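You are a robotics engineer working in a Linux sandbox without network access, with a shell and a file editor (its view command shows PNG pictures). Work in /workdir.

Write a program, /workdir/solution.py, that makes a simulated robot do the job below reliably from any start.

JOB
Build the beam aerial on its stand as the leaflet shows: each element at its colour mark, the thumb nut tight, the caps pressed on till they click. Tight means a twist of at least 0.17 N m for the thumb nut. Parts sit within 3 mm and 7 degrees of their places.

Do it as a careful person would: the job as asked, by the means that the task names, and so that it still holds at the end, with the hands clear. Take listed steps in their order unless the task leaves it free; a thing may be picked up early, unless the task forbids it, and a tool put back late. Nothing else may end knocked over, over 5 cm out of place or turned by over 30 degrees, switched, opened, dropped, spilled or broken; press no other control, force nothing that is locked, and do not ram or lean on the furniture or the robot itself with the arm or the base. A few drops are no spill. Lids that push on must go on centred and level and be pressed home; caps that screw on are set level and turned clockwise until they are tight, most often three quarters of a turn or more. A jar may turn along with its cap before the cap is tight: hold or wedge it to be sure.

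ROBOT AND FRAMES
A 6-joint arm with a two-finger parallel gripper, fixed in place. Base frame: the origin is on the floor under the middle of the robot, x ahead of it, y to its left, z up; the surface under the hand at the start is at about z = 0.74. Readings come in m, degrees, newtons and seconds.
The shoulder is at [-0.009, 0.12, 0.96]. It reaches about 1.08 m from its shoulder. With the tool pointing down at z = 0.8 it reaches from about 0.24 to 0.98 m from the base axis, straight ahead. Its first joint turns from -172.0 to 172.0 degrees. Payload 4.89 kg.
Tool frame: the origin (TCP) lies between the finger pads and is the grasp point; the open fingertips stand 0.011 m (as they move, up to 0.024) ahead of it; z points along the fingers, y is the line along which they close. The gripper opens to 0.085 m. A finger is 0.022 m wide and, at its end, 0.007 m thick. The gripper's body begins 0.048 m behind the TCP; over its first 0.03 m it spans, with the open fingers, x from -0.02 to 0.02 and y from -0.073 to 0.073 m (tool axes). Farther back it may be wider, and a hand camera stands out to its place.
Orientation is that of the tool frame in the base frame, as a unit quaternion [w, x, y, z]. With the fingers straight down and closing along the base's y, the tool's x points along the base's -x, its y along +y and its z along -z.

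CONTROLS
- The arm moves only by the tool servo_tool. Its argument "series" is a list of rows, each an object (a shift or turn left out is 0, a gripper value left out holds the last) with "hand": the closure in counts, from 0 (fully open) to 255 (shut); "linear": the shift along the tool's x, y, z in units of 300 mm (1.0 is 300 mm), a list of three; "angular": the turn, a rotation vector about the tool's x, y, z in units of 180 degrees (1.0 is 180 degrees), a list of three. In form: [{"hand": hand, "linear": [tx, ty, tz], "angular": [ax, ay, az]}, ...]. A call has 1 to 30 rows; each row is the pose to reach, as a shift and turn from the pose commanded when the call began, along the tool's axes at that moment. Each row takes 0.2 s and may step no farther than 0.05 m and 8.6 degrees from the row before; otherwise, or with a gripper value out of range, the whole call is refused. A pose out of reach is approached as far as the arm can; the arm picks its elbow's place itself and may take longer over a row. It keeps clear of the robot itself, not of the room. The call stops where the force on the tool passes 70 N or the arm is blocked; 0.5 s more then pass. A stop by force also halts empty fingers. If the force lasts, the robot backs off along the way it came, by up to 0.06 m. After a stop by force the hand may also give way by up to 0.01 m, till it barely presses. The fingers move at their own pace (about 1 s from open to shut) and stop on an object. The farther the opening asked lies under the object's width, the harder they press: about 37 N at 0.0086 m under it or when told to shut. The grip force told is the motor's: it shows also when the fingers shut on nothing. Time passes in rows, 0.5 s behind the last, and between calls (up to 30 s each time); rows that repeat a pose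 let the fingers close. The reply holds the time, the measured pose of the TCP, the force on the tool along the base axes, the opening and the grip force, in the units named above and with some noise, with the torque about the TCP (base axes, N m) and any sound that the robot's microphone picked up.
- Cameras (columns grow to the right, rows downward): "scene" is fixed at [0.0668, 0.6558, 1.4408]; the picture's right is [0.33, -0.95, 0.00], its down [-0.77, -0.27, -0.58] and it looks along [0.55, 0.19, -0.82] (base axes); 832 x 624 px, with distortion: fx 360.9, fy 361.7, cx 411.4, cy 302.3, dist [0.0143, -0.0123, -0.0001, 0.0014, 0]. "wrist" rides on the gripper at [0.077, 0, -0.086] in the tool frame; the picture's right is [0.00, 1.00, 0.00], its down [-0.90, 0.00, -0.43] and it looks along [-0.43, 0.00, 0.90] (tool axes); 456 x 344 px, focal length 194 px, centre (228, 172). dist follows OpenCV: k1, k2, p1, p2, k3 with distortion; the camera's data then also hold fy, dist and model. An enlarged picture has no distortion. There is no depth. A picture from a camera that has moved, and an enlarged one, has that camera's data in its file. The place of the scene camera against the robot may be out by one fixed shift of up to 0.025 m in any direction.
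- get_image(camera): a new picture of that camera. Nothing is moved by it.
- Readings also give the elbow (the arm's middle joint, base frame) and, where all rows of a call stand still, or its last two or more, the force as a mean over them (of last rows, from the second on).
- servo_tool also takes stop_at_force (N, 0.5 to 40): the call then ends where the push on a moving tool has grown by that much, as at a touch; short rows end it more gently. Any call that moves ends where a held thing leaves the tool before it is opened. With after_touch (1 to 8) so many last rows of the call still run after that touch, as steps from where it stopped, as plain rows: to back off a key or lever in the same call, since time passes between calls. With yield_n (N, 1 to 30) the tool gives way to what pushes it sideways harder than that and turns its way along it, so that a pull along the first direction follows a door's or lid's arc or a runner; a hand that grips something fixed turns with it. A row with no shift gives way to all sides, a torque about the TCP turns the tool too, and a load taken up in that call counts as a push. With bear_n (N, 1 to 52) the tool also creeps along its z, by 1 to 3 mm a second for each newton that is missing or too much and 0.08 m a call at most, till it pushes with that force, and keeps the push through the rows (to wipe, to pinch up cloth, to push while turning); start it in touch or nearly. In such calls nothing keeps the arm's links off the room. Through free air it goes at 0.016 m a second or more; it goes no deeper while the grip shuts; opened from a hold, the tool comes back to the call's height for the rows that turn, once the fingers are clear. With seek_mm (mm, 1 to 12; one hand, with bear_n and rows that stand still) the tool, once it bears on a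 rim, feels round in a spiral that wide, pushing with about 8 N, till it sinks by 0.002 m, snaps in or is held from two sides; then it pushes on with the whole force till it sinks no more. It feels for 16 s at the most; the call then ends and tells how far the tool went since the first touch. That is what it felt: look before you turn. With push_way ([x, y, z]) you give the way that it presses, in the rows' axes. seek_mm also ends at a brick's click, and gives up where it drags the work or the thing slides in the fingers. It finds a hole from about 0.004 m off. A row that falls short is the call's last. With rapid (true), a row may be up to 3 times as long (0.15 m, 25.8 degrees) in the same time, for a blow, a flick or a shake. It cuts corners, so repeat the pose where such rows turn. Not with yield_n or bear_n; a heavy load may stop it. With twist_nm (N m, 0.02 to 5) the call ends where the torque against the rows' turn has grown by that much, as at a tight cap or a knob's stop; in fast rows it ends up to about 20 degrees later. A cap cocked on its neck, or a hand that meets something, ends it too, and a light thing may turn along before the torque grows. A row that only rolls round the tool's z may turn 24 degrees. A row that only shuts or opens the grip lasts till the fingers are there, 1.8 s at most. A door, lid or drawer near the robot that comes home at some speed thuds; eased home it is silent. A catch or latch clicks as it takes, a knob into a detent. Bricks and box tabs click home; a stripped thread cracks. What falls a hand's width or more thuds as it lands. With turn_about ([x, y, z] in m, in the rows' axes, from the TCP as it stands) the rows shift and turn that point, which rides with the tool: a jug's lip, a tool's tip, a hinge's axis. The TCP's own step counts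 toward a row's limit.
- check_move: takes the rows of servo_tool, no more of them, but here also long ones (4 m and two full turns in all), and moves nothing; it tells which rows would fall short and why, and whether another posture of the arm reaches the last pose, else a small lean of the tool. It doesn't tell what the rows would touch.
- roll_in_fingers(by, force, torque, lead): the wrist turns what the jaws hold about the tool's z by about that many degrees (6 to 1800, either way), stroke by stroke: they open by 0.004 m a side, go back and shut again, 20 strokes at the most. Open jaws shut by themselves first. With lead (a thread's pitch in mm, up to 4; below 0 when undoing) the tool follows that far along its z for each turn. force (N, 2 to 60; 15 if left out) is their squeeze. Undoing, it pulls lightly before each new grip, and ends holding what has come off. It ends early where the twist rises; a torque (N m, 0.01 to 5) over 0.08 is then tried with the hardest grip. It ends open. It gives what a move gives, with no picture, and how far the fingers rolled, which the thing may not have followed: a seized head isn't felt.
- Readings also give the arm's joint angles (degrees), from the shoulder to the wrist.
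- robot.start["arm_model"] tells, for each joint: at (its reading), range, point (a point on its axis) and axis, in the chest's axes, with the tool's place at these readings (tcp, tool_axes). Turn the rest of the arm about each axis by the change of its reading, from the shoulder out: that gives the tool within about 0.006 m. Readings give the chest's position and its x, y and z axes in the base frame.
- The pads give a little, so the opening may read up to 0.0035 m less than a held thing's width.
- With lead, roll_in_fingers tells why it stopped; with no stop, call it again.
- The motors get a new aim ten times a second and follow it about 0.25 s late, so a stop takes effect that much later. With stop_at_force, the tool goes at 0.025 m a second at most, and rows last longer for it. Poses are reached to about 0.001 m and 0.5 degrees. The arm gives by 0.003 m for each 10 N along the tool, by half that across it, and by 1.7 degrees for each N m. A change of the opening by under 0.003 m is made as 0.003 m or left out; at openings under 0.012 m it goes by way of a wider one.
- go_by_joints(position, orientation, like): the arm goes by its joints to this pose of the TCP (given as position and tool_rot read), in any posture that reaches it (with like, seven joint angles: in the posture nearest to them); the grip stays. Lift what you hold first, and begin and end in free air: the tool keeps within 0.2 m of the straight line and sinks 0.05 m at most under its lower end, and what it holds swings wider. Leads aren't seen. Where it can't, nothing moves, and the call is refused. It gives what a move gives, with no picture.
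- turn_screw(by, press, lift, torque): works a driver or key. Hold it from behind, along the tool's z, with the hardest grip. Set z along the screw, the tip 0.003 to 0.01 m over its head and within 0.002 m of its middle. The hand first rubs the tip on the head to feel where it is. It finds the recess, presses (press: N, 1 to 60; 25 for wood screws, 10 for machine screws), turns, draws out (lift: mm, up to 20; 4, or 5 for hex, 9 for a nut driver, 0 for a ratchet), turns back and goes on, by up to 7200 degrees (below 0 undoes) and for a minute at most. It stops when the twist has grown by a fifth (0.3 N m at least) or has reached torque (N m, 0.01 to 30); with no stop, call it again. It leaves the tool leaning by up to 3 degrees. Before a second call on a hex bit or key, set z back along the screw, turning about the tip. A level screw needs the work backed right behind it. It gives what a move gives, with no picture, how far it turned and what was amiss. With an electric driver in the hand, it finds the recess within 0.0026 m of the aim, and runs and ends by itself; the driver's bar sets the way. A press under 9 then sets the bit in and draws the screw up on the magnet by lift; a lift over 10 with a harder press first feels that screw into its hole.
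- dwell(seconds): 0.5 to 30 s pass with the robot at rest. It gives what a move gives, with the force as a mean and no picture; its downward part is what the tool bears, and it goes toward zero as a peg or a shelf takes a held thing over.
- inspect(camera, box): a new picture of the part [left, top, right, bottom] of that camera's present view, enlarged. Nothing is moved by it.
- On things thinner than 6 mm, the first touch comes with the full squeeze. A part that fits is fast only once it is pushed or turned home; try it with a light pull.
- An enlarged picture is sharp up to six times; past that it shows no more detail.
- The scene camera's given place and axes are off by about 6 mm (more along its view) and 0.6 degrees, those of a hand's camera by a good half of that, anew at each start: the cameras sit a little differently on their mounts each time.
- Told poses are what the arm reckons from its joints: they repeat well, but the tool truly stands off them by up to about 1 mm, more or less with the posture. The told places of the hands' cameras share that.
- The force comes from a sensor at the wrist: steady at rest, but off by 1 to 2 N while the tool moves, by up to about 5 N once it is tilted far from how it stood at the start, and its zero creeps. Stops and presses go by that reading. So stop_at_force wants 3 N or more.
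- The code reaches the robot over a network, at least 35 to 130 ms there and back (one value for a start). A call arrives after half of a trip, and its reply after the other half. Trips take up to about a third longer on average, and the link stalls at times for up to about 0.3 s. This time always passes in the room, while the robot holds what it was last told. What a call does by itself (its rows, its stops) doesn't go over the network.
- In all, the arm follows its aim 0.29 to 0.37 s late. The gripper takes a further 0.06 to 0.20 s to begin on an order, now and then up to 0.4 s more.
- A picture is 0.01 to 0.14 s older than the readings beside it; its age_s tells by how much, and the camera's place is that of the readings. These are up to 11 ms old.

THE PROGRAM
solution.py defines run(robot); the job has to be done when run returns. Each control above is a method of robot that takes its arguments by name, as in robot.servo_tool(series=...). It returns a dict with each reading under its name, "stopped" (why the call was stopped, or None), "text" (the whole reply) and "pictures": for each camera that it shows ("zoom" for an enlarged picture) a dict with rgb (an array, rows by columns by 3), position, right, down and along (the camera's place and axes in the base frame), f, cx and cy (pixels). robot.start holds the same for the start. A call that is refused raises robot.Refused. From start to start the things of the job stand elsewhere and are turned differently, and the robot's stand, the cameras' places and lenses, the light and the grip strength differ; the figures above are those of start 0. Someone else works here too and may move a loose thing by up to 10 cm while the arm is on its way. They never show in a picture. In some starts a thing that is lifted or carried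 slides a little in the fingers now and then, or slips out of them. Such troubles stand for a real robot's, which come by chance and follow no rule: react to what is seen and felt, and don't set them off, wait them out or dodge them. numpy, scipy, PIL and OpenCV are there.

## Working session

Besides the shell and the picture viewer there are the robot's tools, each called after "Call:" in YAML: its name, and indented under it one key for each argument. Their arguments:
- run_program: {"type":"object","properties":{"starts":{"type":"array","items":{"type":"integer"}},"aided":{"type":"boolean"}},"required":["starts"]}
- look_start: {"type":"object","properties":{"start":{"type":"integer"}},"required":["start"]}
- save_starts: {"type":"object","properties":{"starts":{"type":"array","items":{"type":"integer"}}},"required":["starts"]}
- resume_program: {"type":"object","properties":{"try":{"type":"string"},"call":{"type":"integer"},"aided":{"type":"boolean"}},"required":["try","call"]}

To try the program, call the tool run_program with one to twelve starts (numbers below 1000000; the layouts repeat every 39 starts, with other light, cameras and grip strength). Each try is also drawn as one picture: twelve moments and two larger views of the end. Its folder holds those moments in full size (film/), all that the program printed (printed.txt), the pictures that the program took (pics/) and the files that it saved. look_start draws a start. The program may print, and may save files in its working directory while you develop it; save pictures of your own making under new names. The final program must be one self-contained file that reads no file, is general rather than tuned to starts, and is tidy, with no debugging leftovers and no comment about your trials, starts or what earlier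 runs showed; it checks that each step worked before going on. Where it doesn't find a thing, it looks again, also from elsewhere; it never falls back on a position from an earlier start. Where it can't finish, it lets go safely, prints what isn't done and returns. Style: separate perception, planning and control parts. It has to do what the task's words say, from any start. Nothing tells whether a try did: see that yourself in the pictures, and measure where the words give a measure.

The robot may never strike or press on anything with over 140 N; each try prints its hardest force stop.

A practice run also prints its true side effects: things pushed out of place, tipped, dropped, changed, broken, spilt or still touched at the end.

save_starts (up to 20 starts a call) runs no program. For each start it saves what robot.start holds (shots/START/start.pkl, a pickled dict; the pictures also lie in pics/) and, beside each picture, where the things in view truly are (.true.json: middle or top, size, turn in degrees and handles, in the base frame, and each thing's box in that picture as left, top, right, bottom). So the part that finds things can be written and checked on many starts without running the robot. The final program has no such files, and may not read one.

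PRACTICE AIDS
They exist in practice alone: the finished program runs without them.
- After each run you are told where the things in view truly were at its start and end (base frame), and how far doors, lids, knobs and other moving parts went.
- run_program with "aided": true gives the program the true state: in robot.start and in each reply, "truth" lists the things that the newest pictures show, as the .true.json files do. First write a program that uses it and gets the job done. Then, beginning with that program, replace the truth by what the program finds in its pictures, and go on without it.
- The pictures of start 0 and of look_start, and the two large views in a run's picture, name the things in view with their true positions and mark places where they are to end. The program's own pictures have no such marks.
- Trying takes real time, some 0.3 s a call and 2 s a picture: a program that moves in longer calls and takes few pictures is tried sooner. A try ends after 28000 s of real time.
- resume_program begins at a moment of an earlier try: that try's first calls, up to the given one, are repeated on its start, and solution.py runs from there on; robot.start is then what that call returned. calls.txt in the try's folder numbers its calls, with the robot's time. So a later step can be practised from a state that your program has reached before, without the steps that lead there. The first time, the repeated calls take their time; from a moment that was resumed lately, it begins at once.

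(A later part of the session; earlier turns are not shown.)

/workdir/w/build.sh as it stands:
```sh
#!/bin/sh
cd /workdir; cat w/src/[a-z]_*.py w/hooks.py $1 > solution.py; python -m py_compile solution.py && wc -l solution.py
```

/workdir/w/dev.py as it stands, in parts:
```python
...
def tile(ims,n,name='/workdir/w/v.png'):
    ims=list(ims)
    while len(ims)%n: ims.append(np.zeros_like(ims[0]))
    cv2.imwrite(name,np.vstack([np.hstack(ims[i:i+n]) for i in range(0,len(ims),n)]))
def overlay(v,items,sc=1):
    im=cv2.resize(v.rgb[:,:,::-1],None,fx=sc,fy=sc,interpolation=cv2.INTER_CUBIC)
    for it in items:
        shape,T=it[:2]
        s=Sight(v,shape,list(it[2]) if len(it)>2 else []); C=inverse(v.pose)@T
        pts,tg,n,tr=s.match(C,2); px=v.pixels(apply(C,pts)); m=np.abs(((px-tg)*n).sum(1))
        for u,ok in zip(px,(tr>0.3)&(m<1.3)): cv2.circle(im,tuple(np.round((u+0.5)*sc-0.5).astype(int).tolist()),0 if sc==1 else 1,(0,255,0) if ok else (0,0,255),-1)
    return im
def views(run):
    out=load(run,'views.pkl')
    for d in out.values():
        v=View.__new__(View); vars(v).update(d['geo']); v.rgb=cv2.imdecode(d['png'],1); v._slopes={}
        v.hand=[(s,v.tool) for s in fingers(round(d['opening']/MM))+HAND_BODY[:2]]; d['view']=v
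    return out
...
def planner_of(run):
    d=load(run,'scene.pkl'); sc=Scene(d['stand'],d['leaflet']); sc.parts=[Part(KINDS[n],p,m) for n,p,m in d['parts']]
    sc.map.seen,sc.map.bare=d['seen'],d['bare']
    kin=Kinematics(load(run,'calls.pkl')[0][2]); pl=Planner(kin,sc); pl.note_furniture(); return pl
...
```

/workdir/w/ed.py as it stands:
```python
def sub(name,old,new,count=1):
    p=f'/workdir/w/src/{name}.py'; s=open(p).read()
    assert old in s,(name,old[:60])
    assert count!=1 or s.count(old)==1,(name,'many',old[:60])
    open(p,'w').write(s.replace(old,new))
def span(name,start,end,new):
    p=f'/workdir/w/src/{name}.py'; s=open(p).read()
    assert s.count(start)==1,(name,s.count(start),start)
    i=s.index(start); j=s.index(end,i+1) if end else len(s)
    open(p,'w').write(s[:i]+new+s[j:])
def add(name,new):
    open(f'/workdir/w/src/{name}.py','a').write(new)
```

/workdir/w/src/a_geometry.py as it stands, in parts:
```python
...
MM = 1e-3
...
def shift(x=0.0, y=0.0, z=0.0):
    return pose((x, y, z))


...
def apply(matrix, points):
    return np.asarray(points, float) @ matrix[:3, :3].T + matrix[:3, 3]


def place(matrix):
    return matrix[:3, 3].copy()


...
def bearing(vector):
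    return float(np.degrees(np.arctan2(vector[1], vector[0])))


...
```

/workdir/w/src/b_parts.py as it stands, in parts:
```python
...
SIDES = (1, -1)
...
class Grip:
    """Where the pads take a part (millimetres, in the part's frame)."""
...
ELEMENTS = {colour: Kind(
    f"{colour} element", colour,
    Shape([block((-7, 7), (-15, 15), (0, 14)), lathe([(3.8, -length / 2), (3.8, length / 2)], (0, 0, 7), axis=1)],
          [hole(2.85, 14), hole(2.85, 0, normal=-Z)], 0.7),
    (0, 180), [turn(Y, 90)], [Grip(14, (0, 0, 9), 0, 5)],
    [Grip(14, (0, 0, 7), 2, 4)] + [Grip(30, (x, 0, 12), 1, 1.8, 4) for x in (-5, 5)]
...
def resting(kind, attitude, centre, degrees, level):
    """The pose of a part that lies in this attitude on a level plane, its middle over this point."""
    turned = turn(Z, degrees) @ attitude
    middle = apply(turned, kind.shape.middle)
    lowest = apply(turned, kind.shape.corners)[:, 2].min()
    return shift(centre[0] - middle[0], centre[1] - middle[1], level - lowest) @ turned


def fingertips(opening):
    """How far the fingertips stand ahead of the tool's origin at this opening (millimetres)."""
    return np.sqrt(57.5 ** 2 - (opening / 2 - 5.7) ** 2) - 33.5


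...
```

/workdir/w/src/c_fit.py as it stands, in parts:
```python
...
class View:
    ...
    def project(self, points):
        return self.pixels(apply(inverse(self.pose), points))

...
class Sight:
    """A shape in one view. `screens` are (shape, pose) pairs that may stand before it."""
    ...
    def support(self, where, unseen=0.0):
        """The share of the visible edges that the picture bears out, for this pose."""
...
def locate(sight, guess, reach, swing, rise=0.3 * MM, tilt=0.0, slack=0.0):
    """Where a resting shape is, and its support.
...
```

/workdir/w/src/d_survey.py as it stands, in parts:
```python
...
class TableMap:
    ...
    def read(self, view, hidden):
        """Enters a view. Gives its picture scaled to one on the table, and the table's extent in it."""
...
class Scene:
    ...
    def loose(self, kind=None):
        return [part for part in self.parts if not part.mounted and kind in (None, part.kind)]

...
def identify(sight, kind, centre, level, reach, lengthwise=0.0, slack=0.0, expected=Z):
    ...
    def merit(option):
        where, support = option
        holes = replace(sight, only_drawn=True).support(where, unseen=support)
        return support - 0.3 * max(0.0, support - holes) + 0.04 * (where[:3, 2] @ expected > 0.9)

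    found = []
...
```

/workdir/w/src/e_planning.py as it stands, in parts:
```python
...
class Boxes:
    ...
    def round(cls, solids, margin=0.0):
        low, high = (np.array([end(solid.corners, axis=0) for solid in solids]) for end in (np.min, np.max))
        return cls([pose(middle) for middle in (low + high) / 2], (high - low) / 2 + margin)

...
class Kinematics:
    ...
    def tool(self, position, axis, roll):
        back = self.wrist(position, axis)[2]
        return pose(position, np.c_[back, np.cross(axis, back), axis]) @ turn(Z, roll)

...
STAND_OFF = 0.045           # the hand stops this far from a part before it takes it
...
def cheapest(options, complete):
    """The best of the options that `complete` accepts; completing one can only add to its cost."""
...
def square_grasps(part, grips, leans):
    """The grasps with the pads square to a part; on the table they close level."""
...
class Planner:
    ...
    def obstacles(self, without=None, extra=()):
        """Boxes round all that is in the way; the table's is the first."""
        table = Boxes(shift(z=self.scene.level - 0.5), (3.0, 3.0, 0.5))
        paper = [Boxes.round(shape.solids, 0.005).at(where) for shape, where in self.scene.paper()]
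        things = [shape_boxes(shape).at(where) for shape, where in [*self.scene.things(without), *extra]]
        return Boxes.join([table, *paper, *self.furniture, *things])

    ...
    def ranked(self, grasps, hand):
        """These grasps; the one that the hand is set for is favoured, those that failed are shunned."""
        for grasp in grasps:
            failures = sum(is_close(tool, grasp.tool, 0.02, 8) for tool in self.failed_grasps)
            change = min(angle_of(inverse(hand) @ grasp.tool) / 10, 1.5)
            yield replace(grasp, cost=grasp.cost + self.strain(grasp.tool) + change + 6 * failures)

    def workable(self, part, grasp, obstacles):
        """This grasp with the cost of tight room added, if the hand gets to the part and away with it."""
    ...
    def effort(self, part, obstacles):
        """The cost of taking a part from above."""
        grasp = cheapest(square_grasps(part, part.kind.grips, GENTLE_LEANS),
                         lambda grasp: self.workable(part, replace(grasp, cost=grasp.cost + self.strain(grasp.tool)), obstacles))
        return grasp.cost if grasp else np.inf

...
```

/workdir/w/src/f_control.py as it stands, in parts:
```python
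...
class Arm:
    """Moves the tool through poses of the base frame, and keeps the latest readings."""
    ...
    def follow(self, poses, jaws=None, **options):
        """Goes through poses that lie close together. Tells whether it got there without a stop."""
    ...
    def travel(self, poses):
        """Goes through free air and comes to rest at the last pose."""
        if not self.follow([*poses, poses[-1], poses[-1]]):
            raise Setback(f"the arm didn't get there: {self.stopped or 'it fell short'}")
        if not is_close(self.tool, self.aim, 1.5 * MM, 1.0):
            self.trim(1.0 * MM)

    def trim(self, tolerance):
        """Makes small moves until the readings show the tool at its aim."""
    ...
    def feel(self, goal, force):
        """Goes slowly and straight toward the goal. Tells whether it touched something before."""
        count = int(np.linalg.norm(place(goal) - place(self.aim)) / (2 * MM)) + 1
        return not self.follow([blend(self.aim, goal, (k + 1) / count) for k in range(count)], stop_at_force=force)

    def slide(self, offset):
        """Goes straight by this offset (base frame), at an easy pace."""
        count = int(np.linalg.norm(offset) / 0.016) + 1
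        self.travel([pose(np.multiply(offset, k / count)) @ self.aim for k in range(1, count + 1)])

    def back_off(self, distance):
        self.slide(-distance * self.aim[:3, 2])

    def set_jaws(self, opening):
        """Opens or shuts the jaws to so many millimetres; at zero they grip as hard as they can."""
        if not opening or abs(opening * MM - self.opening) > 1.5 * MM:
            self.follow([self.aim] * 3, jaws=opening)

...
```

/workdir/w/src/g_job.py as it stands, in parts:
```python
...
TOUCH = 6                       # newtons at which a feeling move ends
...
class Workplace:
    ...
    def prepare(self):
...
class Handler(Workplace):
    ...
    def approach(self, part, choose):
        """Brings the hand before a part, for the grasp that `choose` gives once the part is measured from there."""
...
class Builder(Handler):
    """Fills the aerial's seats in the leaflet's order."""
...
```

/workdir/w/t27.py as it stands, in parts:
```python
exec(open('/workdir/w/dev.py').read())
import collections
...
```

View /workdir/w/v.png

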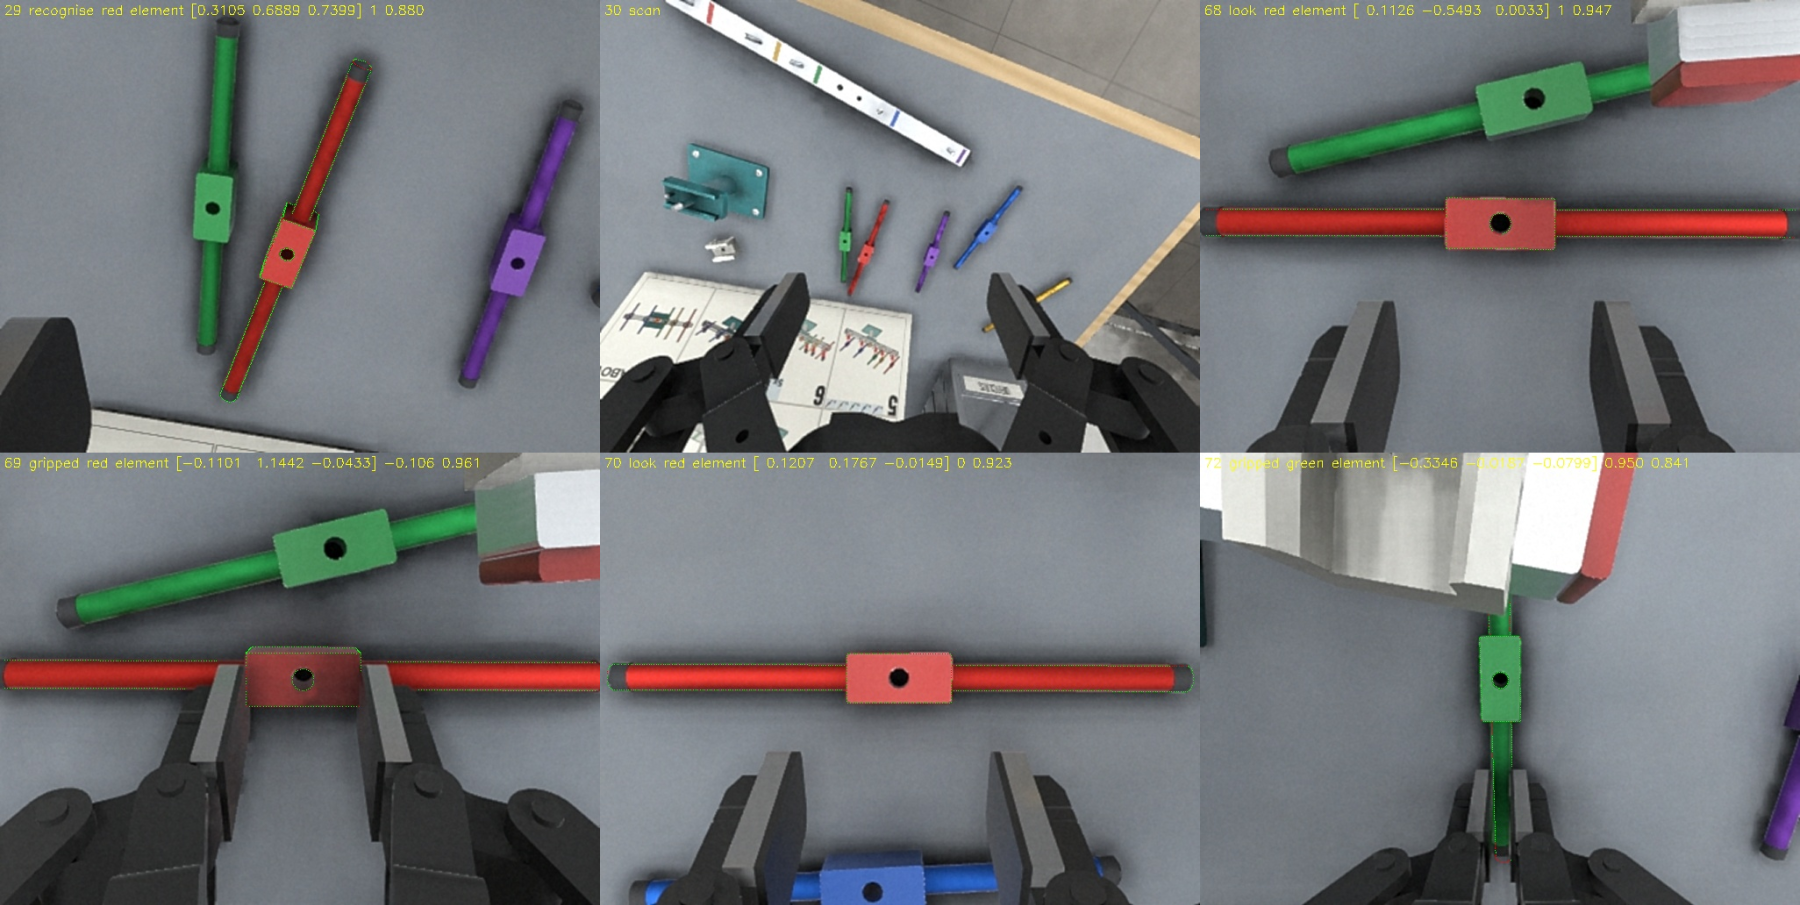

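```bash
cd /workdir && cat w/src/c_fit*; sed -n 125,185p w/src/d_survey*
```

```text
# =============================================================================
# Perception 1: pictures, and fitting a known shape to the edges in them
# =============================================================================

FAINT, CLEAR = 1.0, 4.0     # edge strengths: no more than grain, and beyond doubt


@dataclass
class Mounting:
    """How the hand's camera sits, against what its pictures tell of it."""
    told: np.ndarray                                            # its told pose on the tool
    drift: np.ndarray = field(default_factory=lambda: np.zeros(3))    # of told places, base frame
    correction: np.ndarray = field(default_factory=pose)        # its true pose in the told one
    lens: float = 1.0                                           # true focal length over told

    @property
    def on_tool(self):
        return self.told @ self.correction


def told_pose(picture):
    left, _, right = np.linalg.svd(np.array([picture["right"], picture["down"], picture["along"]]).T)
    return pose(picture["position"], left @ right)


class View:
    """A picture of the hand's camera, with the poses of camera and tool when it was taken."""

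    def __init__(self, picture, mounting, opening):
        self.rgb = np.ascontiguousarray(picture["rgb"])
        self.focal = picture["f"] * mounting.lens
        self.centre = np.array([picture["cx"], picture["cy"]], float) - 0.5
        self.size = np.array(self.rgb.shape[1::-1])
        self.pose = pose(-mounting.drift) @ told_pose(picture) @ mounting.correction
        self.tool = self.pose @ inverse(mounting.on_tool)
        self.hand = [(solid, self.tool) for solid in fingers(round(opening / MM)) + HAND_BODY[:2]]
        self._slopes = {}

    @property
    def eye(self):
        return place(self.pose)

    def pixels(self, in_camera):
        return in_camera[..., :2] / np.maximum(in_camera[..., 2:], 1e-3) * self.focal + self.centre

    def project(self, points):
        return self.pixels(apply(inverse(self.pose), points))

    def covers(self, pixels, border=0.0):
        return ((pixels >= border) & (pixels <= self.size - 1 - border)).all(axis=-1)

    def shows(self, points, screens=()):
        """Which points are in the picture, hidden neither by the hand nor by these (body, pose) pairs."""
        in_camera = apply(inverse(self.pose), points)
        shown = (in_camera[:, 2] > 0.02) & self.covers(self.pixels(in_camera), 3)
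        for body, where in [*self.hand, *screens]:
            to_body = inverse(where)
            shown[shown] = ~body.hides(apply(to_body, points[shown]), apply(to_body, self.eye))
        return shown

    def silhouette(self, screens, border=3):
        """The pixels that the hand and these (shape, pose) pairs cover, with a border round them."""
        mask = np.zeros(self.rgb.shape[:2], np.uint8)
        for solid, where in self.hand + [(solid, where) for shape, where in screens for solid in shape.solids]:
            corners = np.clip(self.project(apply(where, solid.corners)), -2e4, 2e4)
            cv2.fillConvexPoly(mask, cv2.convexHull(np.round(corners).astype(np.int32)), 1)
        return ndimage.binary_dilation(mask, iterations=border)

    def on_level(self, pixels, height):
        """Where the rays of these pixels meet the level plane at this height."""
        flat = (np.asarray(pixels, float) - self.centre) / self.focal
        rays = np.concatenate([flat, np.ones_like(flat[..., :1])], axis=-1) @ self.pose[:3, :3].T
        return self.eye + rays * (height - self.eye[2]) / np.minimum(rays[..., 2:], -1e-3)

    def slopes(self, blur):
        """Colour gradients (along columns, along rows), evened out between dark and bright parts."""
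        if blur not in self._slopes:
            smooth = cv2.GaussianBlur(16 * np.sqrt(self.rgb.astype(np.float32) + 8), (0, 0), blur)
            self._slopes[blur] = [cv2.Sobel(smooth, cv2.CV_32F, *order, scale=blur / 8) for order in ((1, 0), (0, 1))]
        return self._slopes[blur]

    def edge_strength(self, pixels, normals, blur):
        across, down = (sample(slope, pixels) for slope in self.slopes(blur))
        along_normal = np.linalg.norm(across * normals[..., :1] + down * normals[..., 1:], axis=-1)
        along_edge = np.linalg.norm(down * normals[..., :1] - across * normals[..., 1:], axis=-1)
        return np.maximum(along_normal - 0.7 * along_edge, 0.0)


def sample(image, pixels):
    """The image's values at an array of pixels; zero outside it."""
    flat = np.asarray(pixels, np.float32).reshape(-1, 2)
    padded = np.resize(flat, (-(-max(len(flat), 1) // 1024), 1024, 2))
    values = cv2.remap(image, padded, None, cv2.INTER_LINEAR)
    return values.reshape(-1, *image.shape[2:])[:len(flat)].reshape(*np.shape(pixels)[:-1], *image.shape[2:])


@dataclass
class Sight:
    """A shape in one view. `screens` are (shape, pose) pairs that may stand before it."""
    view: View
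    shape: Shape
    screens: list = field(default_factory=list)
    only_drawn: bool = False        # of all its edges, only holes and marks count

    def edges(self, in_camera, limit=900):
        """Visible edge points of the shape, with their pixels and their normals in the picture."""
        index = self.shape.seen_from(place(inverse(in_camera)))
        index = index[self.shape.drawn[index]] if self.only_drawn else index
        points = apply(in_camera, self.shape.points[index])
        shown = self.view.shows(apply(self.view.pose, points), self.screens)
        index, points = index[shown], points[shown]
        if len(index) > limit:
            some = np.linspace(0, len(index) - 1, limit).astype(int)
            index, points = index[some], points[some]
        pixels = self.view.pixels(points)
        ahead = self.view.pixels(points + 0.1 * MM * self.shape.tangents[index] @ in_camera[:3, :3].T)
        return self.shape.points[index], pixels, unit(ahead - pixels)[:, ::-1] * (1, -1)

    def match(self, in_camera, reach):
        """For each visible edge point, the likeliest picture edge within `reach` pixels across it."""
        points, pixels, normals = self.edges(in_camera)
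        steps = np.arange(-np.ceil(reach) - 1, np.ceil(reach) + 1.1, 0.5)
        spots = pixels[:, None] + steps[:, None] * normals[:, None]
        strength = self.view.edge_strength(spots, normals[:, None], 1.0)
        middle = strength[:, 1:-1]
        peaks = np.where((middle >= strength[:, :-2]) & (middle > strength[:, 2:]), middle, 0.0)
        liking = np.sqrt(np.minimum(peaks, 30.0)) * np.exp(-0.5 * (steps[1:-1] / (0.7 * reach)) ** 2)
        rows, best = np.arange(len(points)), liking.argmax(axis=1)
        before, top, after = (strength[rows, best + k] for k in range(3))
        offsets = steps[best + 1] + 0.25 * (before - after) / np.minimum(before - 2 * top + after, -1e-6)
        trust = np.clip((peaks[rows, best] - FAINT) / (CLEAR - FAINT), 0.0, 1.0)
        offsets = np.where(trust > 0, offsets, 0.0)
        return points, pixels + offsets[:, None] * normals, normals, trust

    def share_in_sight(self, where):
        """How much of the shape's side toward the camera is in the picture and not hidden."""
        points = apply(where, self.shape.points[self.shape.seen_from(apply(inverse(where), self.view.eye))])
        return float(np.mean(self.view.shows(points, self.screens)))

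    def support(self, where, unseen=0.0):
        """The share of the visible edges that the picture bears out, for this pose."""
        points, targets, normals, trust = self.match(inverse(self.view.pose) @ where, 2)
        if len(points) <= 10:
            return unseen
        close = np.linalg.norm(self.view.project(apply(where, points)) - targets, axis=1) < 1.3
        return float(edge_weights(normals) @ (trust * close))


def edge_weights(normals):
    """Weights that sum to one. A point counts for less the more points lie on edges that run the same way."""
    weights = 1 / ((np.abs(normals @ normals.T) > 0.965).mean(axis=1) + 0.1)
    return weights / weights.sum()


def fit_edges(sights, poses_in_camera, guess, leeway, reaches=(8, 5, 3, 2, 2)):
    """Adjusts parameters till the shapes' edges lie on the pictures' edges.

    `poses_in_camera` turns the parameters into one pose for each sight, and `leeway` tells how far
    each of them is expected to stray from the guess. Gives the parameters, and for each sight the
    share of its edge points that the picture bears out.
    """
    guess, leeway = np.array(guess, float), np.array(leeway, float)
    values, matches = guess.copy(), []

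    def misses(trial):
        return [((sight.view.pixels(apply(where, points)) - targets) * normals).sum(axis=1)
                for sight, where, (points, targets, normals, _) in zip(sights, poses_in_camera(trial), matches)]

    for reach in reaches:
        matches = [sight.match(where, reach) for sight, where in zip(sights, poses_in_camera(values))]
        trust = np.concatenate([match[3] for match in matches])
        miss = np.concatenate(misses(values))
        slope = np.array([np.concatenate(misses(values + 1e-5 * axis)) - miss for axis in np.eye(len(values))]).T / 1e-5
        step = np.zeros(len(values))
        for softness in (0.6, 0.4, 0.3, 0.3):
            weight = 0.05 * trust / (1 + ((miss + slope @ step) / (softness * reach)) ** 2) ** 2
            normal = slope.T @ (slope * weight[:, None]) + np.diag(leeway ** -2)
            step = -np.linalg.solve(normal, slope.T @ (weight * miss) + (values - guess) / leeway ** 2)
        values = values + step
    support = [float(edge_weights(match[2]) @ (match[3] * (np.abs(miss) < 1.3))) if len(miss) > 10 else 0.0
               for match, miss in zip(matches, misses(values))]
    return values, support


def search_edges(sight, poses, moves, blur, count=1):
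    """The few that fit the picture's edges best, of these poses each tried with all these shifts (base frame)."""
    found = []
    to_camera = inverse(sight.view.pose)
    for where in poses:
        points, _, normals = sight.edges(to_camera @ where, 250)
        if len(points) < 10:
            continue
        pixels = sight.view.pixels(apply(to_camera @ where, points) + (moves @ to_camera[:3, :3].T)[:, None])
        strength = sight.view.edge_strength(pixels, normals, blur)
        scores = (strength / (strength + 8.0)) @ edge_weights(normals)
        for _ in range(count):
            best = scores.argmax()
            found.append((scores[best], pose(moves[best]) @ where))
            scores[np.linalg.norm(pixels[:, 0] - pixels[best, 0], axis=1) < 2 * blur] = -1.0
    return [where for _, where in sorted(found, key=lambda option: -option[0])[:count]]


def best_supported(fits, guess):
    return max(fits, key=lambda fit: fit[1], default=(guess, 0.0))


def grid(reach, step, along=X, slack=0.0):
    """Shifts that fill a level square, or with `slack` one that is drawn out along a direction."""
    first, second = (np.arange(-round(end / step), round(end / step) + 1) * step for end in (reach + slack, reach))
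    return (first[:, None, None] * along + second[None, :, None] * np.cross(Z, along)).reshape(-1, 3)


def refine(sights, rough, leeway, frame=None, reaches=(8, 5, 3, 2, 2)):
    """A shape's pose and support, fitted by shifts along and turns (radians) about the axes of a frame.

    The frame stands at the shape's middle; if none is given, its axes are those of the base.
    """
    frame = pose(apply(rough, sights[0].shape.middle), None if frame is None else frame[:3, :3])
    to_frames, in_frame = [inverse(sight.view.pose) @ frame for sight in sights], inverse(frame) @ rough
    values, support = fit_edges(sights, lambda trial: [to_frame @ screw(trial) @ in_frame for to_frame in to_frames],
                                np.zeros(6), np.maximum(leeway, 1e-6), reaches)
    return frame @ screw(values) @ in_frame, float(np.mean(support))


def coarseness(sight, point, span):
    """The blur (pixels) and the step (metres) of a search that takes in so much (metres) at a time, near this point."""
    pixel = max(apply(inverse(sight.view.pose), point)[2], 0.05) / sight.view.focal
    blur = np.ceil(max(2.0, span / pixel))
    return blur, blur * pixel


def locate(sight, guess, reach, swing, rise=0.3 * MM, tilt=0.0, slack=0.0):
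    """Where a resting shape is, and its support.

    It lies within `reach` of the guess (lengthwise by `slack` more) and is turned by `swing` degrees at most.
    """
    middle = pose(apply(guess, sight.shape.middle))
    blur, step = coarseness(sight, place(middle), reach / 12)
    stride = np.degrees(4 * step / sight.shape.sides.max())
    turns = np.linspace(-swing, swing, 2 * round(swing / stride) + 1) if swing > stride / 2 else [0.0]
    poses = [about(middle, turn(Z, degrees)) @ guess for degrees in turns]
    along = heading(bearing(guess[:3, sight.shape.sides.argmax()]))
    coarse = search_edges(sight, poses, grid(reach, step, along, slack), blur, 8)
    fine = search_edges(sight, coarse, grid(2 * step, step / 3, along), max(1.0, blur / 3), 2)
    leeway = (5 * MM, 5 * MM, rise, tilt, tilt, 0.1 if swing else 0)
    return best_supported([refine([sight], rough, leeway) for rough in fine], guess)


def locate_freely(sights, poses, slack=0.0):
    """Where a shape is that lies anyhow, and its support in several views.

    It is within a centimetre of one of these poses, lengthwise by `slack` more.
    """
    first, shape = sights[0], sights[0].shape
    blur, step = coarseness(first, apply(poses[0], shape.middle), 1.2 * MM)
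    along = unit(poses[0][:3, shape.sides.argmax()]) if slack else X
    leeway = (4 * MM,) * 3 + (0.15,) * 3
    fits = []
    for rough in search_edges(first, poses, grid(0.008, step, along, slack), blur, 16):
        rough, _ = refine([first], rough, leeway, reaches=(3 * blur, 2 * blur, 8, 5, 3))
        depths = np.arange(-0.02, 0.02, step / 2)[:, None] * unit(apply(rough, shape.middle) - first.view.eye)
        fits += [refine(sights, better, leeway, reaches=(12, 8, 8, 5, 3, 2, 2))
                 for better in search_edges(sights[1], [rough], depths, blur)]
    return best_supported(fits, poses[0])


def locate_upright(sight, guess, heights, play, pivot=0.0):
    """Where a shape is that may have slid up or down, and pivoted about its y by some degrees; and its support."""
    turns = np.linspace(-pivot, pivot, 2 * round(pivot / 0.4) + 1)
    middle = guess @ pose(sight.shape.middle)
    poses = [about(middle, turn(Y, degrees)) @ guess for degrees in turns]
    leeway = (play, play, 2 * MM, 0, 0.03 * (pivot > 0), 20 * play)
    return best_supported([refine([sight], rough, leeway, rough)
                           for rough in search_edges(sight, poses, np.arange(*heights, 0.3 * MM)[:, None] * Z, 3.0, 2)], guess)


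def calibrate(shots, stand, opening):
    """The camera's mounting and the stand's pose, from (tool pose, picture) pairs of the stand."""
    tools, told = np.array([tool for tool, _ in shots]), np.array([told_pose(picture) for _, picture in shots])
    turned = Rotation.from_matrix(tools[:, :3, :3].transpose(0, 2, 1) @ told[:, :3, :3]).mean().as_matrix()
    rows = [np.c_[camera[:3, :3] @ turned.T, np.eye(3)] for camera in told] + [np.c_[np.zeros((3, 3)), np.eye(3) / 20]]
    found = np.linalg.lstsq(np.vstack(rows), np.r_[(told - tools)[:, :3, 3].ravel(), 0, 0, 0], rcond=None)[0]
    mounting = Mounting(pose(found[:3], turned), found[3:])
    sights = [Sight(View(picture, mounting, opening), STAND) for _, picture in shots]
    leeway = np.array([20 * MM] * 3 + [0.1] + [8 * MM] * 3 + [0.02] * 3 + [0.01])

    def moved(values):
        return pose(values[:3]) @ stand @ turn(Z, np.degrees(values[3]))

    def in_cameras(values):
        lens = np.diag([1 + values[10], 1 + values[10], 1, 1]) @ inverse(screw(values[4:10]))
        return [lens @ inverse(sight.view.pose) @ moved(values) for sight in sights]

    singly = [locate(sight, stand, 18 * MM, 3, rise=10 * MM) for sight in sights]
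    corners = STAND.box_corners()

    def misses(values):
        return np.concatenate([values / leeway] + [
            support * (sight.view.pixels(apply(where, corners)) - sight.view.project(apply(alone, corners))).ravel()
            for sight, where, (alone, support) in zip(sights, in_cameras(values), singly)])

    rough = least_squares(misses, np.zeros(len(leeway)), x_scale=leeway, loss="soft_l1").x
    values, support = fit_edges(sights, in_cameras, rough, leeway, (5, 3, 2, 2))
    mounting.correction, mounting.lens = screw(values[4:10]), 1 + values[10]
    stand = moved(values)
    views = [View(picture, mounting, opening) for _, picture in shots]

    def pin_support(where):
        return np.mean([Sight(view, LOCATING_PIN, [(STAND, where)]).support(where) for view in views])

    return mounting, max((stand, stand @ turn(Z, 180)), key=pin_support), float(np.median(support))
        centre, sides, angle = cv2.minAreaRect((self.points[cells][:, :2] / MM).astype(np.float32))
        return pose((*np.array(centre) * MM, self.points[0, 0, 2])) @ turn(Z, angle), np.array(sides) * MM / 2

    def top(self):
        return self.rectangle(ndimage.binary_opening(self.bare, iterations=3))

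    def bulky(self, things):
        """Rectangles round what covers much of the table, other than these (shape, pose) pairs and their shadows."""
        top, halves = self.top()
        inside = (np.abs(apply(inverse(top), self.points)[..., :2]) < halves - 0.02).all(axis=2)
        covered = self.seen & ~self.bare & inside
        for shape, where in things:
            covered[covered] = shape.distance(apply(inverse(where), self.points[covered])) > 0.025
        disc = cv2.getStructuringElement(cv2.MORPH_ELLIPSE, (13, 13))
        labels, count = ndimage.label(ndimage.binary_opening(covered, disc))
        return [self.rectangle(labels == label) for label in range(1, count + 1)]

    def spots(self):
        """Points of the table, a few centimetres apart and well away from its edges."""
        top, halves = self.top()
        points = self.points[::6, ::6][self.bare[::6, ::6]]
        return points[(np.abs(apply(inverse(top), points)[:, :2]) < halves - 0.1).all(axis=1)]


class Scene:
    """What is known of the workplace."""

    def __init__(self, stand, leaflet):
        self.stand, self.leaflet = stand, leaflet
        self.map = TableMap(stand)
        self.parts = []
        self.refuted = []       # finds that a closer look didn't bear out

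    @property
    def level(self):
        return self.stand[2, 3]

    def floor(self, point):
        """The height of what a small thing over this point lies on: the stand's foot, or the table."""
        foot = STAND.solids[0].corners.max(axis=0)
        return self.level + foot[2] * (np.abs(apply(inverse(self.stand), point)[:2]) < foot[:2]).all()

    def paper(self):
        if self.leaflet is None:
            return []
        return [(LEAFLET, self.leaflet @ LEAFLET_SLOPE), (LEAFLET_FOOT, self.leaflet)]

    def things(self, without=None):
        """The (shape, pose) pairs of the stand and of the parts."""
        return [(STAND, self.stand)] + [(part.kind.shape, part.pose) for part in self.parts if part is not without]

    def near(self, point, reach, without=None):
        return [(shape, where) for shape, where in self.things(without)
                if shape.distance(apply(inverse(where), point)) < reach]

    def boom(self):
        return next((part for part in self.parts if part.kind is BOOM and part.mounted), None)

    def seat_pose(self, pin, height):
        """The pose of a part that sits so far along the boom and so high over the table (millimetres)."""
        boom = self.boom().pose if self.boom() and height > BOOM_SEAT else self.stand @ shift(z=BOOM_SEAT * MM)
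```

```bash
cd /workdir && cat > w/t28.py <<'E'
exec(open('/workdir/w/dev.py').read())
V=views('021_start43'); d=V[70]; v=d['view']; kind=ELEMENTS['red']; P=d['poses'][0]
print(d['words']); print(P)
s=Sight(v,kind.shape,[])
mid=apply(P,kind.shape.middle); lev=planner_of('021_start43').scene.level
ims=[]
for att in kind.attitudes:
    w,sup=locate(s,resting(kind,att,mid,bearing(P[:3,1])-90,lev),0.012,5)
    print(w[2,2],apply(w,kind.shape.middle),sup,replace(s,only_drawn=True).support(w,unseen=-1))
    ims.append(overlay(v,[(kind.shape,w)],3)[600:1300,900:1900] if 0 else overlay(v,[(kind.shape,w)],3))
    c=v.project(apply(w,kind.shape.middle))*3; c=c.astype(int)
    ims[-1]=ims[-1][c[1]-150:c[1]+150,c[0]-250:c[0]+250]
tile(ims,2)
E
python w/t28.py
```

```text
look red element [ 0.1207  0.1767 -0.0149] 0 0.923
[[ 0.      0.8668  0.4986  0.1173]
 [ 0.      0.4986 -0.8668  0.796 ]
 [-1.      0.     -0.      0.7469]
 [ 0.      0.      0.      1.    ]]
1.0 [0.1208 0.79   0.7469] 0.9065803820573684 0.8125
-2.048807569169191e-13 [0.1208 0.79   0.7469] 0.9227965070037271 -1
```

```bash
cd /workdir && cat w/bench2.py | head -50; cat > w/e1.py <<'E'
exec(open('/workdir/w/ed.py').read())
sub('d_survey','''        holes = replace(sight, only_drawn=True).support(where, unseen=support)
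        return support - 0.3 * max(0.0, support - holes) + 0.04 * (where[:3, 2] @ expected > 0.9)
''','''        holes = replace(sight, only_drawn=True).support(where, unseen=0.6 * support)
        return support + 0.3 * (holes - 0.6 * support) + 0.04 * (where[:3, 2] @ expected > 0.9)
''')
E
python w/e1.py; nproc; (python w/bench2.py 0 & python w/bench2.py 1; wait) 2>&1 | tail -20
```

```text
exec(open('/workdir/w/dev.py').read())
import re,os
def cases():
    out=[]
    for r in ('016_start39','017_start4','017_start6','015_start39','014_start1'):
        level=load(r,'scene.pkl')['stand'][2,3]
        for i,d in views(r).items():
            w=d['words']
            if w.startswith('sample'):
                m=re.match(r'sample (.*) \[(.*)\] (\d+) (\S+) (\S+)',w); k=KINDS[m[1]]; c=np.array(eval(m[2])); tilt=int(m[3])
                if k.is_long: continue
            elif w.startswith(('look','recognise')):
                k=next(k for n,k in KINDS.items() if w.split(' ',1)[1].startswith(n)); c=apply(d['poses'][0],k.shape.middle)
                if k.is_long or not d['truth']: continue
                t=[t for t in d['truth'] if KINDS.get(t['name']) is k and flat_distance(t['centre'],c)<0.016 and t['centre'][2]<0.758]
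                if not t: continue
                tilt=t[0]['tilt']
                if tilt==0 and float(w.split()[-1])>0.75 and i%4: continue
            else: continue
            out.append((r,i,k,c,tilt,level,d['view'],w))
    return out
C=cases(); rng=np.random.default_rng(0); t0=time.time(); bad=0; sup=[]
part=int(sys.argv[1]) if len(sys.argv)>1 else 0
for r,i,k,c,tilt,level,v,w in C[part::2]:
    res=[]
    for rep in range(2):
        g=c+np.r_[rng.uniform(-1,1,2)*0.004,0]
        where,s=identify(Sight(v,k.shape),k,g,level,0.012 if rep else 0.018,expected=0*Z)
        res.append((round(np.degrees(np.arccos(np.clip(where[2,2],-1,1)))),s)); sup.append(s)
    if any(abs(a-tilt)>30 or s<0.52 for a,s in res): bad+=1; print(r,i,k.name,tilt,[(a,round(s,2)) for a,s in res],w[:9])
print(len(C[part::2]),'bad',bad,'mean',np.mean(sup),f'{(time.time()-t0)/len(sup):.2f}s each')
2
014_start1 81 cap 90 [(90, 0.28), (90, 0.63)] sample ke
36 bad 1 mean 0.7697540800088833 2.02s each
36 bad 0 mean 0.7696811240867301 2.05s each
```

```bash
cd /workdir && n=$(grep -n "SETBACK red" runs/021_start42/log.txt | head -1 | cut -d: -f1); sed -n "$((n-7)),$((n+13))p" runs/021_start42/log.txt | sed 's/  */ /g' | cut -c1-250; grep -n "" runs/021_start43/calls.txt | sed -n 258,266p | cut -c1-150
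cat > w/exp_rod.py <<'E'
def _run(robot):
    arm = Arm(robot)
    def show(k):
        r = robot.get_image(camera="wrist"); cv2.imwrite(f"w{k}.png", r["pictures"]["wrist"]["rgb"][:, :, ::-1])
        print(k, arm.opening, arm.force, [(t["centre"], t["tilt"]) for t in r["truth"] if "green" in t["name"]], place(arm.tool))
    show(0)
    for k in range(1, 9):
        try: arm.follow([shift(z=0.004 * k) @ arm.aim] * 2)
        except Setback as s: print(s)
        show(k)
E
sh w/build.sh w/exp_rod.py
```

```text
on pin saddle [ 0.0837 -0.0854 0.2919] 0.310 0.890 <t074>
 #270 t=658.8 servo_tool 3 {} h=200 p=[0.658, 0.4953, 0.8859] f=[-0.7, 0.9, -0.1] tq=[-0.13, -0.12, -0.04] op=0.0184 g=0.1 
grasp red element 7.500 3.022 False False [-0. 0. -1.] 22.445
look red element [ 1.1444 -0.639 0.008 ] 1 0.969 <t075>
 #275 t=671.5 servo_tool 13 {'stop_at_force': 6} h= p=[0.3565, 0.8406, 0.7666] f=[-0.6, 0.5, 0.4] tq=[-0.06, -0.11, -0.02] op=0.0184 g=0.1 
 #276 t=673.6 servo_tool 3 {} h=255 p=[0.3565, 0.8406, 0.7667] f=[-0.5, 0.5, 0.5] tq=[-0.06, -0.11, -0.01] op=0.0 g=29.1 
 #277 t=675.3 servo_tool 3 {} h=200 p=[0.3565, 0.8406, 0.7667] f=[-0.6, 0.6, 0.4] tq=[-0.07, -0.12, -0.01] op=0.018 g=0.1 
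SETBACK red element on pin 1 the fingers didn't get round the red element <s0>
 #280 t=682.9 servo_tool 3 {} h=1 p=[0.3412, 0.7862, 0.9836] f=[-0.5, 1.2, 0.5] tq=[-0.15, -0.1, -0.03] op=0.0852 g=0.0 
recognise red element [0.4508 0.9275 0.74 ] 1 0.910 <t076>
scan <t077>
 #283 t=686.8 servo_tool 3 {} h=200 p=[0.3412, 0.7862, 0.9836] f=[-0.7, 1.0, 0.7] tq=[-0.13, -0.13, -0.03] op=0.0184 g=0.1 
grasp red element 7.500 8.019 False False [ 0.1638 0.128 -0.9781] 23.783
look red element [-0.3474 -0.3503 0.0059] 1 0.758 <t078>
 #287 t=696.1 servo_tool 13 {'stop_at_force': 6} h= p=[0.398, 0.8865, 0.768] f=[0.1, 0.7, -0.2] tq=[-0.11, 0.01, -0.02] op=0.0184 g=0.0 
 #288 t=698.0 servo_tool 3 {} h=255 p=[0.3981, 0.8864, 0.7686] f=[0.0, 0.5, 1.9] tq=[-0.07, -0.03, -0.03] op=0.008 g=39.5 
gripped red element [ 0.6376 -0.4555 -0.1373] -0.071 0.713 <t079>
 #290 t=699.4 servo_tool 5 {} h= p=[0.3907, 0.8809, 0.8089] f=[-0.2, 0.1, -0.4] tq=[-0.02, -0.03, -0.03] op=0.0 g=28.7 stopped in row 3: the held thing left the tool; the commanded pose is now the measured one
SETBACK red element on pin 1 the part slipped out of the fingers <s1>
 #292 t=705.7 servo_tool 3 {} h=1 p=[0.3537, 0.8077, 0.9839] f=[-0.7, 1.1, 0.3] tq=[-0.14, -0.13, -0.04] op=0.0844 g=0.1 
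recognise red element [0.4505 0.9274 0.74 ] 1 0.900 <t080>
258:258 681.5 s servo_tool
259:259 682.9 s servo_tool
260:260 686.2 s servo_tool
261:261 688.0 s servo_tool
262:262 688.1 s inspect
263:263 689.6 s servo_tool
264:264 692.5 s servo_tool
265:265 694.9 s servo_tool
266:266 695.0 s get_image
2249 solution.py
```

Call:
resume_program:
  try: "021_start43"
  call: 262
  aided: true

```text
start 43: the program ran to its end; ended at 699 s after 17 calls; force stops 0; side effects: none; picture: runs/022_start43/film.png
truly, at the start (base frame, m): aerial boom middle [0.232, 0.489, 0.764], turned 125.0 degrees; element saddle middle [0.532, 0.332, 0.75], turned -57.0 degrees; red element middle [0.25, 0.675, 0.747], turned -49.0 degrees; element saddle middle [0.641, 0.291, 0.75], turned -48.0 degrees; gold element middle [0.133, 0.892, 0.747], turned 106.0 degrees; element saddle middle [0.54, 0.18, 0.75], turned -173.0 degrees; green element middle [0.326, 0.657, 0.747], turned 144.0 degrees; element saddle middle [0.49, 0.59, 0.75], turned 72.0 degrees; blue element middle [0.145, 0.732, 0.747], turned 123.0 degrees; element saddle middle [0.76, 0.13, 0.75], turned -47.0 degrees; purple element middle [0.228, 0.734, 0.747], turned -42.0 degrees; thumb nut middle [0.457, 0.263, 0.747], turned 22.0 degrees; keeper cap middle [0.64, 0.445, 0.748], turned 144.0 degrees; keeper cap middle [0.619, 0.37, 0.748], turned -36.0 degrees; keeper cap middle [0.692, 0.439, 0.748], turned -123.0 degrees; keeper cap middle [0.754, 0.5, 0.748], turned -178.0 degrees
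truly, at the end (base frame, m): aerial boom middle [0.416, 0.525, 0.828], turned -45.0 degrees; element saddle middle [0.361, 0.58, 0.826], turned -45.0 degrees; red element middle [0.121, 0.79, 0.747], turned 120.0 degrees; element saddle middle [0.391, 0.549, 0.826], turned 135.0 degrees; gold element middle [0.133, 0.892, 0.747], turned 106.0 degrees; element saddle middle [0.456, 0.485, 0.826], turned 135.0 degrees; green element middle [0.326, 0.656, 0.747], turned 145.0 degrees; element saddle middle [0.315, 0.626, 0.826], turned 135.0 degrees; blue element middle [0.145, 0.732, 0.747], turned 123.0 degrees; element saddle middle [0.517, 0.424, 0.826], turned -46.0 degrees; purple element middle [0.228, 0.734, 0.747], turned -42.0 degrees; thumb nut middle [0.421, 0.52, 0.831], turned 81.0 degrees; keeper cap middle [0.64, 0.445, 0.748], turned 144.0 degrees; keeper cap middle [0.619, 0.37, 0.748], turned -36.0 degrees; keeper cap middle [0.692, 0.439, 0.748], turned -123.0 degrees; keeper cap middle [0.754, 0.5, 0.748], turned -178.0 degrees
0 0.008 [ 0.1 -0.5  2.5] [([0.326, 0.657, 0.748], 3)] [0.356  0.6978 0.7687]
1 0.0 [ 0.2 -0.7  6.4] [([0.326, 0.657, 0.748], 3)] [0.3563 0.6981 0.7741]
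the part slipped out of the fingers
2 0.0 [ 0.1 -0.4  0.5] [([0.326, 0.656, 0.747], 0)] [0.355  0.6984 0.7791]
3 0.0 [ 0.2  0.2 -0.3] [([0.326, 0.656, 0.747], 0)] [0.3553 0.6984 0.7914]
4 0.0 [ 0.3 -0.1 -0.3] [([0.326, 0.656, 0.747], 0)] [0.3552 0.6981 0.8069]
5 0.0 [ 0.  -0.3 -0.5] [([0.326, 0.656, 0.747], 0)] [0.3554 0.6982 0.827 ]
6 0.0 [ 0.2 -0.6 -0.5] [([0.326, 0.656, 0.747], 0)] [0.3553 0.6982 0.8513]
7 0.0 [ 0.4 -0.1 -0.1] [([0.326, 0.656, 0.747], 0)] [0.355  0.6981 0.8795]
8 0.0 [ 0.3  0.  -0.7] [([0.326, 0.656, 0.747], 0)] [0.3551 0.698  0.9116]
```

```bash
cd /workdir && for f in runs/*/log.txt; do grep -v '^   #' $f | awk -v F=$f '/^grasp/{g=$0} /^(put down|SETBACK|carried)/{ if (g ~ /element 7.5/) {print F, substr(g,1,90), "->", substr($0,1,60)}; g=""}'; done | sed 's/  */ /g' | cut -c1-200 | awk '!/021_start4[23]/'; grep -n "7.5\|rod" w/exp_*.py | head
```

```text
runs/018_start25/log.txt grasp green element 7.500 7.809 False False [-0.1973 -0.0657 -0.9781] 23.465 -> put down green element [0.3517 0.6695 0.7389] 1.000 0.000 [ 
runs/018_start6/log.txt grasp red element 7.500 3.018 False False [-0. 0. -1.] 19.941 -> put down red element [0.652 0.3496 0.7394] 1.000 0.000 [-0.
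runs/018_start6/log.txt grasp blue element 7.500 1.902 False False [ 0. -0. -1.] 17.631 -> put down blue element [0.262 0.7396 0.7394] 1.000 0.000 [-0
runs/020_start25/log.txt grasp red element 7.500 24.402 False False [ 0. -0. -1.] 6.686 -> put down red element [0.2865 0.7339 0.7458] 0.000 0.000 [ 0.
runs/021_start40/log.txt grasp blue element 7.500 5.935 False False [ 0.1687 -0.1215 -0.9781] 30.485 -> put down blue element [0.9128 0.0922 0.7407] 1.000 0.000 [ 0
runs/021_start45/log.txt grasp red element 7.500 3.017 False False [-0. 0. -1.] 19.803 -> put down red element [0.6525 0.3505 0.7403] 1.000 0.000 [-0.
runs/021_start45/log.txt grasp blue element 7.500 2.768 False False [ 0. -0. -1.] 17.846 -> put down blue element [0.2625 0.7405 0.7403] 1.000 0.000 [ 0
runs/021_start48/log.txt grasp gold element 7.500 2.129 False False [-0. 0. -1.] 35.399 -> put down gold element [0.0499 0.7702 0.7398] 1.000 0.000 [-0
w/exp_drop.py:27:        size = max(t["size"]); c = np.array(t["centre"]); corners = c + np.array(list(itertools.product((-1, 1), (-1, 1), (0,)))) * (size / 2 if size > 0.1 else 0.012)
```

```bash
cd /workdir && cat > w/exp_rod.py <<'E'
def _run(robot):
    global TIP_ROOM
    job = Builder(robot); arm = job.arm; job.prepare(); pl = job.planner
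    parts = [p for p in job.scene.loose() if "element" in p.kind.name]
    def options(part, y, lean):
        obs = pl.obstacles(part)
        gs = square_grasps(part, [Grip(7.5, (0, s * y, 7), across, 7) for s in SIDES for across in (0, 2)], [lean])
        return cheapest(pl.ranked(gs, arm.aim), lambda g: pl.workable(part, g, obs))
    part = min(parts, key=lambda p: sum(options(p, y, l) is None for y in (30, 62) for l in (0, 12, -12)) + pl.effort(p, pl.obstacles(p)) / 10)
    for room in (2.0, 0.6):
        TIP_ROOM = room * MM
        for y in (30, 47, 62):
            for lean in (0, 12, -12, 24):
                try:
                    g = job.approach(part, lambda: options(part, y, lean))
                    if g is None: continue
                    pl.failed_grasps.clear()
                    arm.travel([g.tool @ shift(z=-0.025)]); arm.trim(0.7 * MM); arm.feel(g.tool, TOUCH); z0 = arm.tool[2, 3] - g.tool[2, 3]; arm.set_jaws(0)
                    f = arm.force[2]; o = arm.opening
                    try: arm.slide(0.03 * Z); ok = arm.opening; t = [(t["tilt"], t["centre"][2]) for t in arm.reply["truth"] if t["name"] == part.kind.name]; arm.feel(g.tool, 5)
                    except Setback: ok = 0; t = None
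                    print(room, y, lean, "bite", round(fingertips(7.5) - apply(g.held, (0, 0, 0.007))[2] / MM if lean == 0 else 0, 1), f"z0 {z0 / MM:.1f} f {f} {o} -> {ok}", t)
                    arm.set_jaws(18); arm.back_off(STAND_OFF)
                except Setback as s: print(room, y, lean, s); return
E
sh w/build.sh w/exp_rod.py
```

```text
2263 solution.py
```

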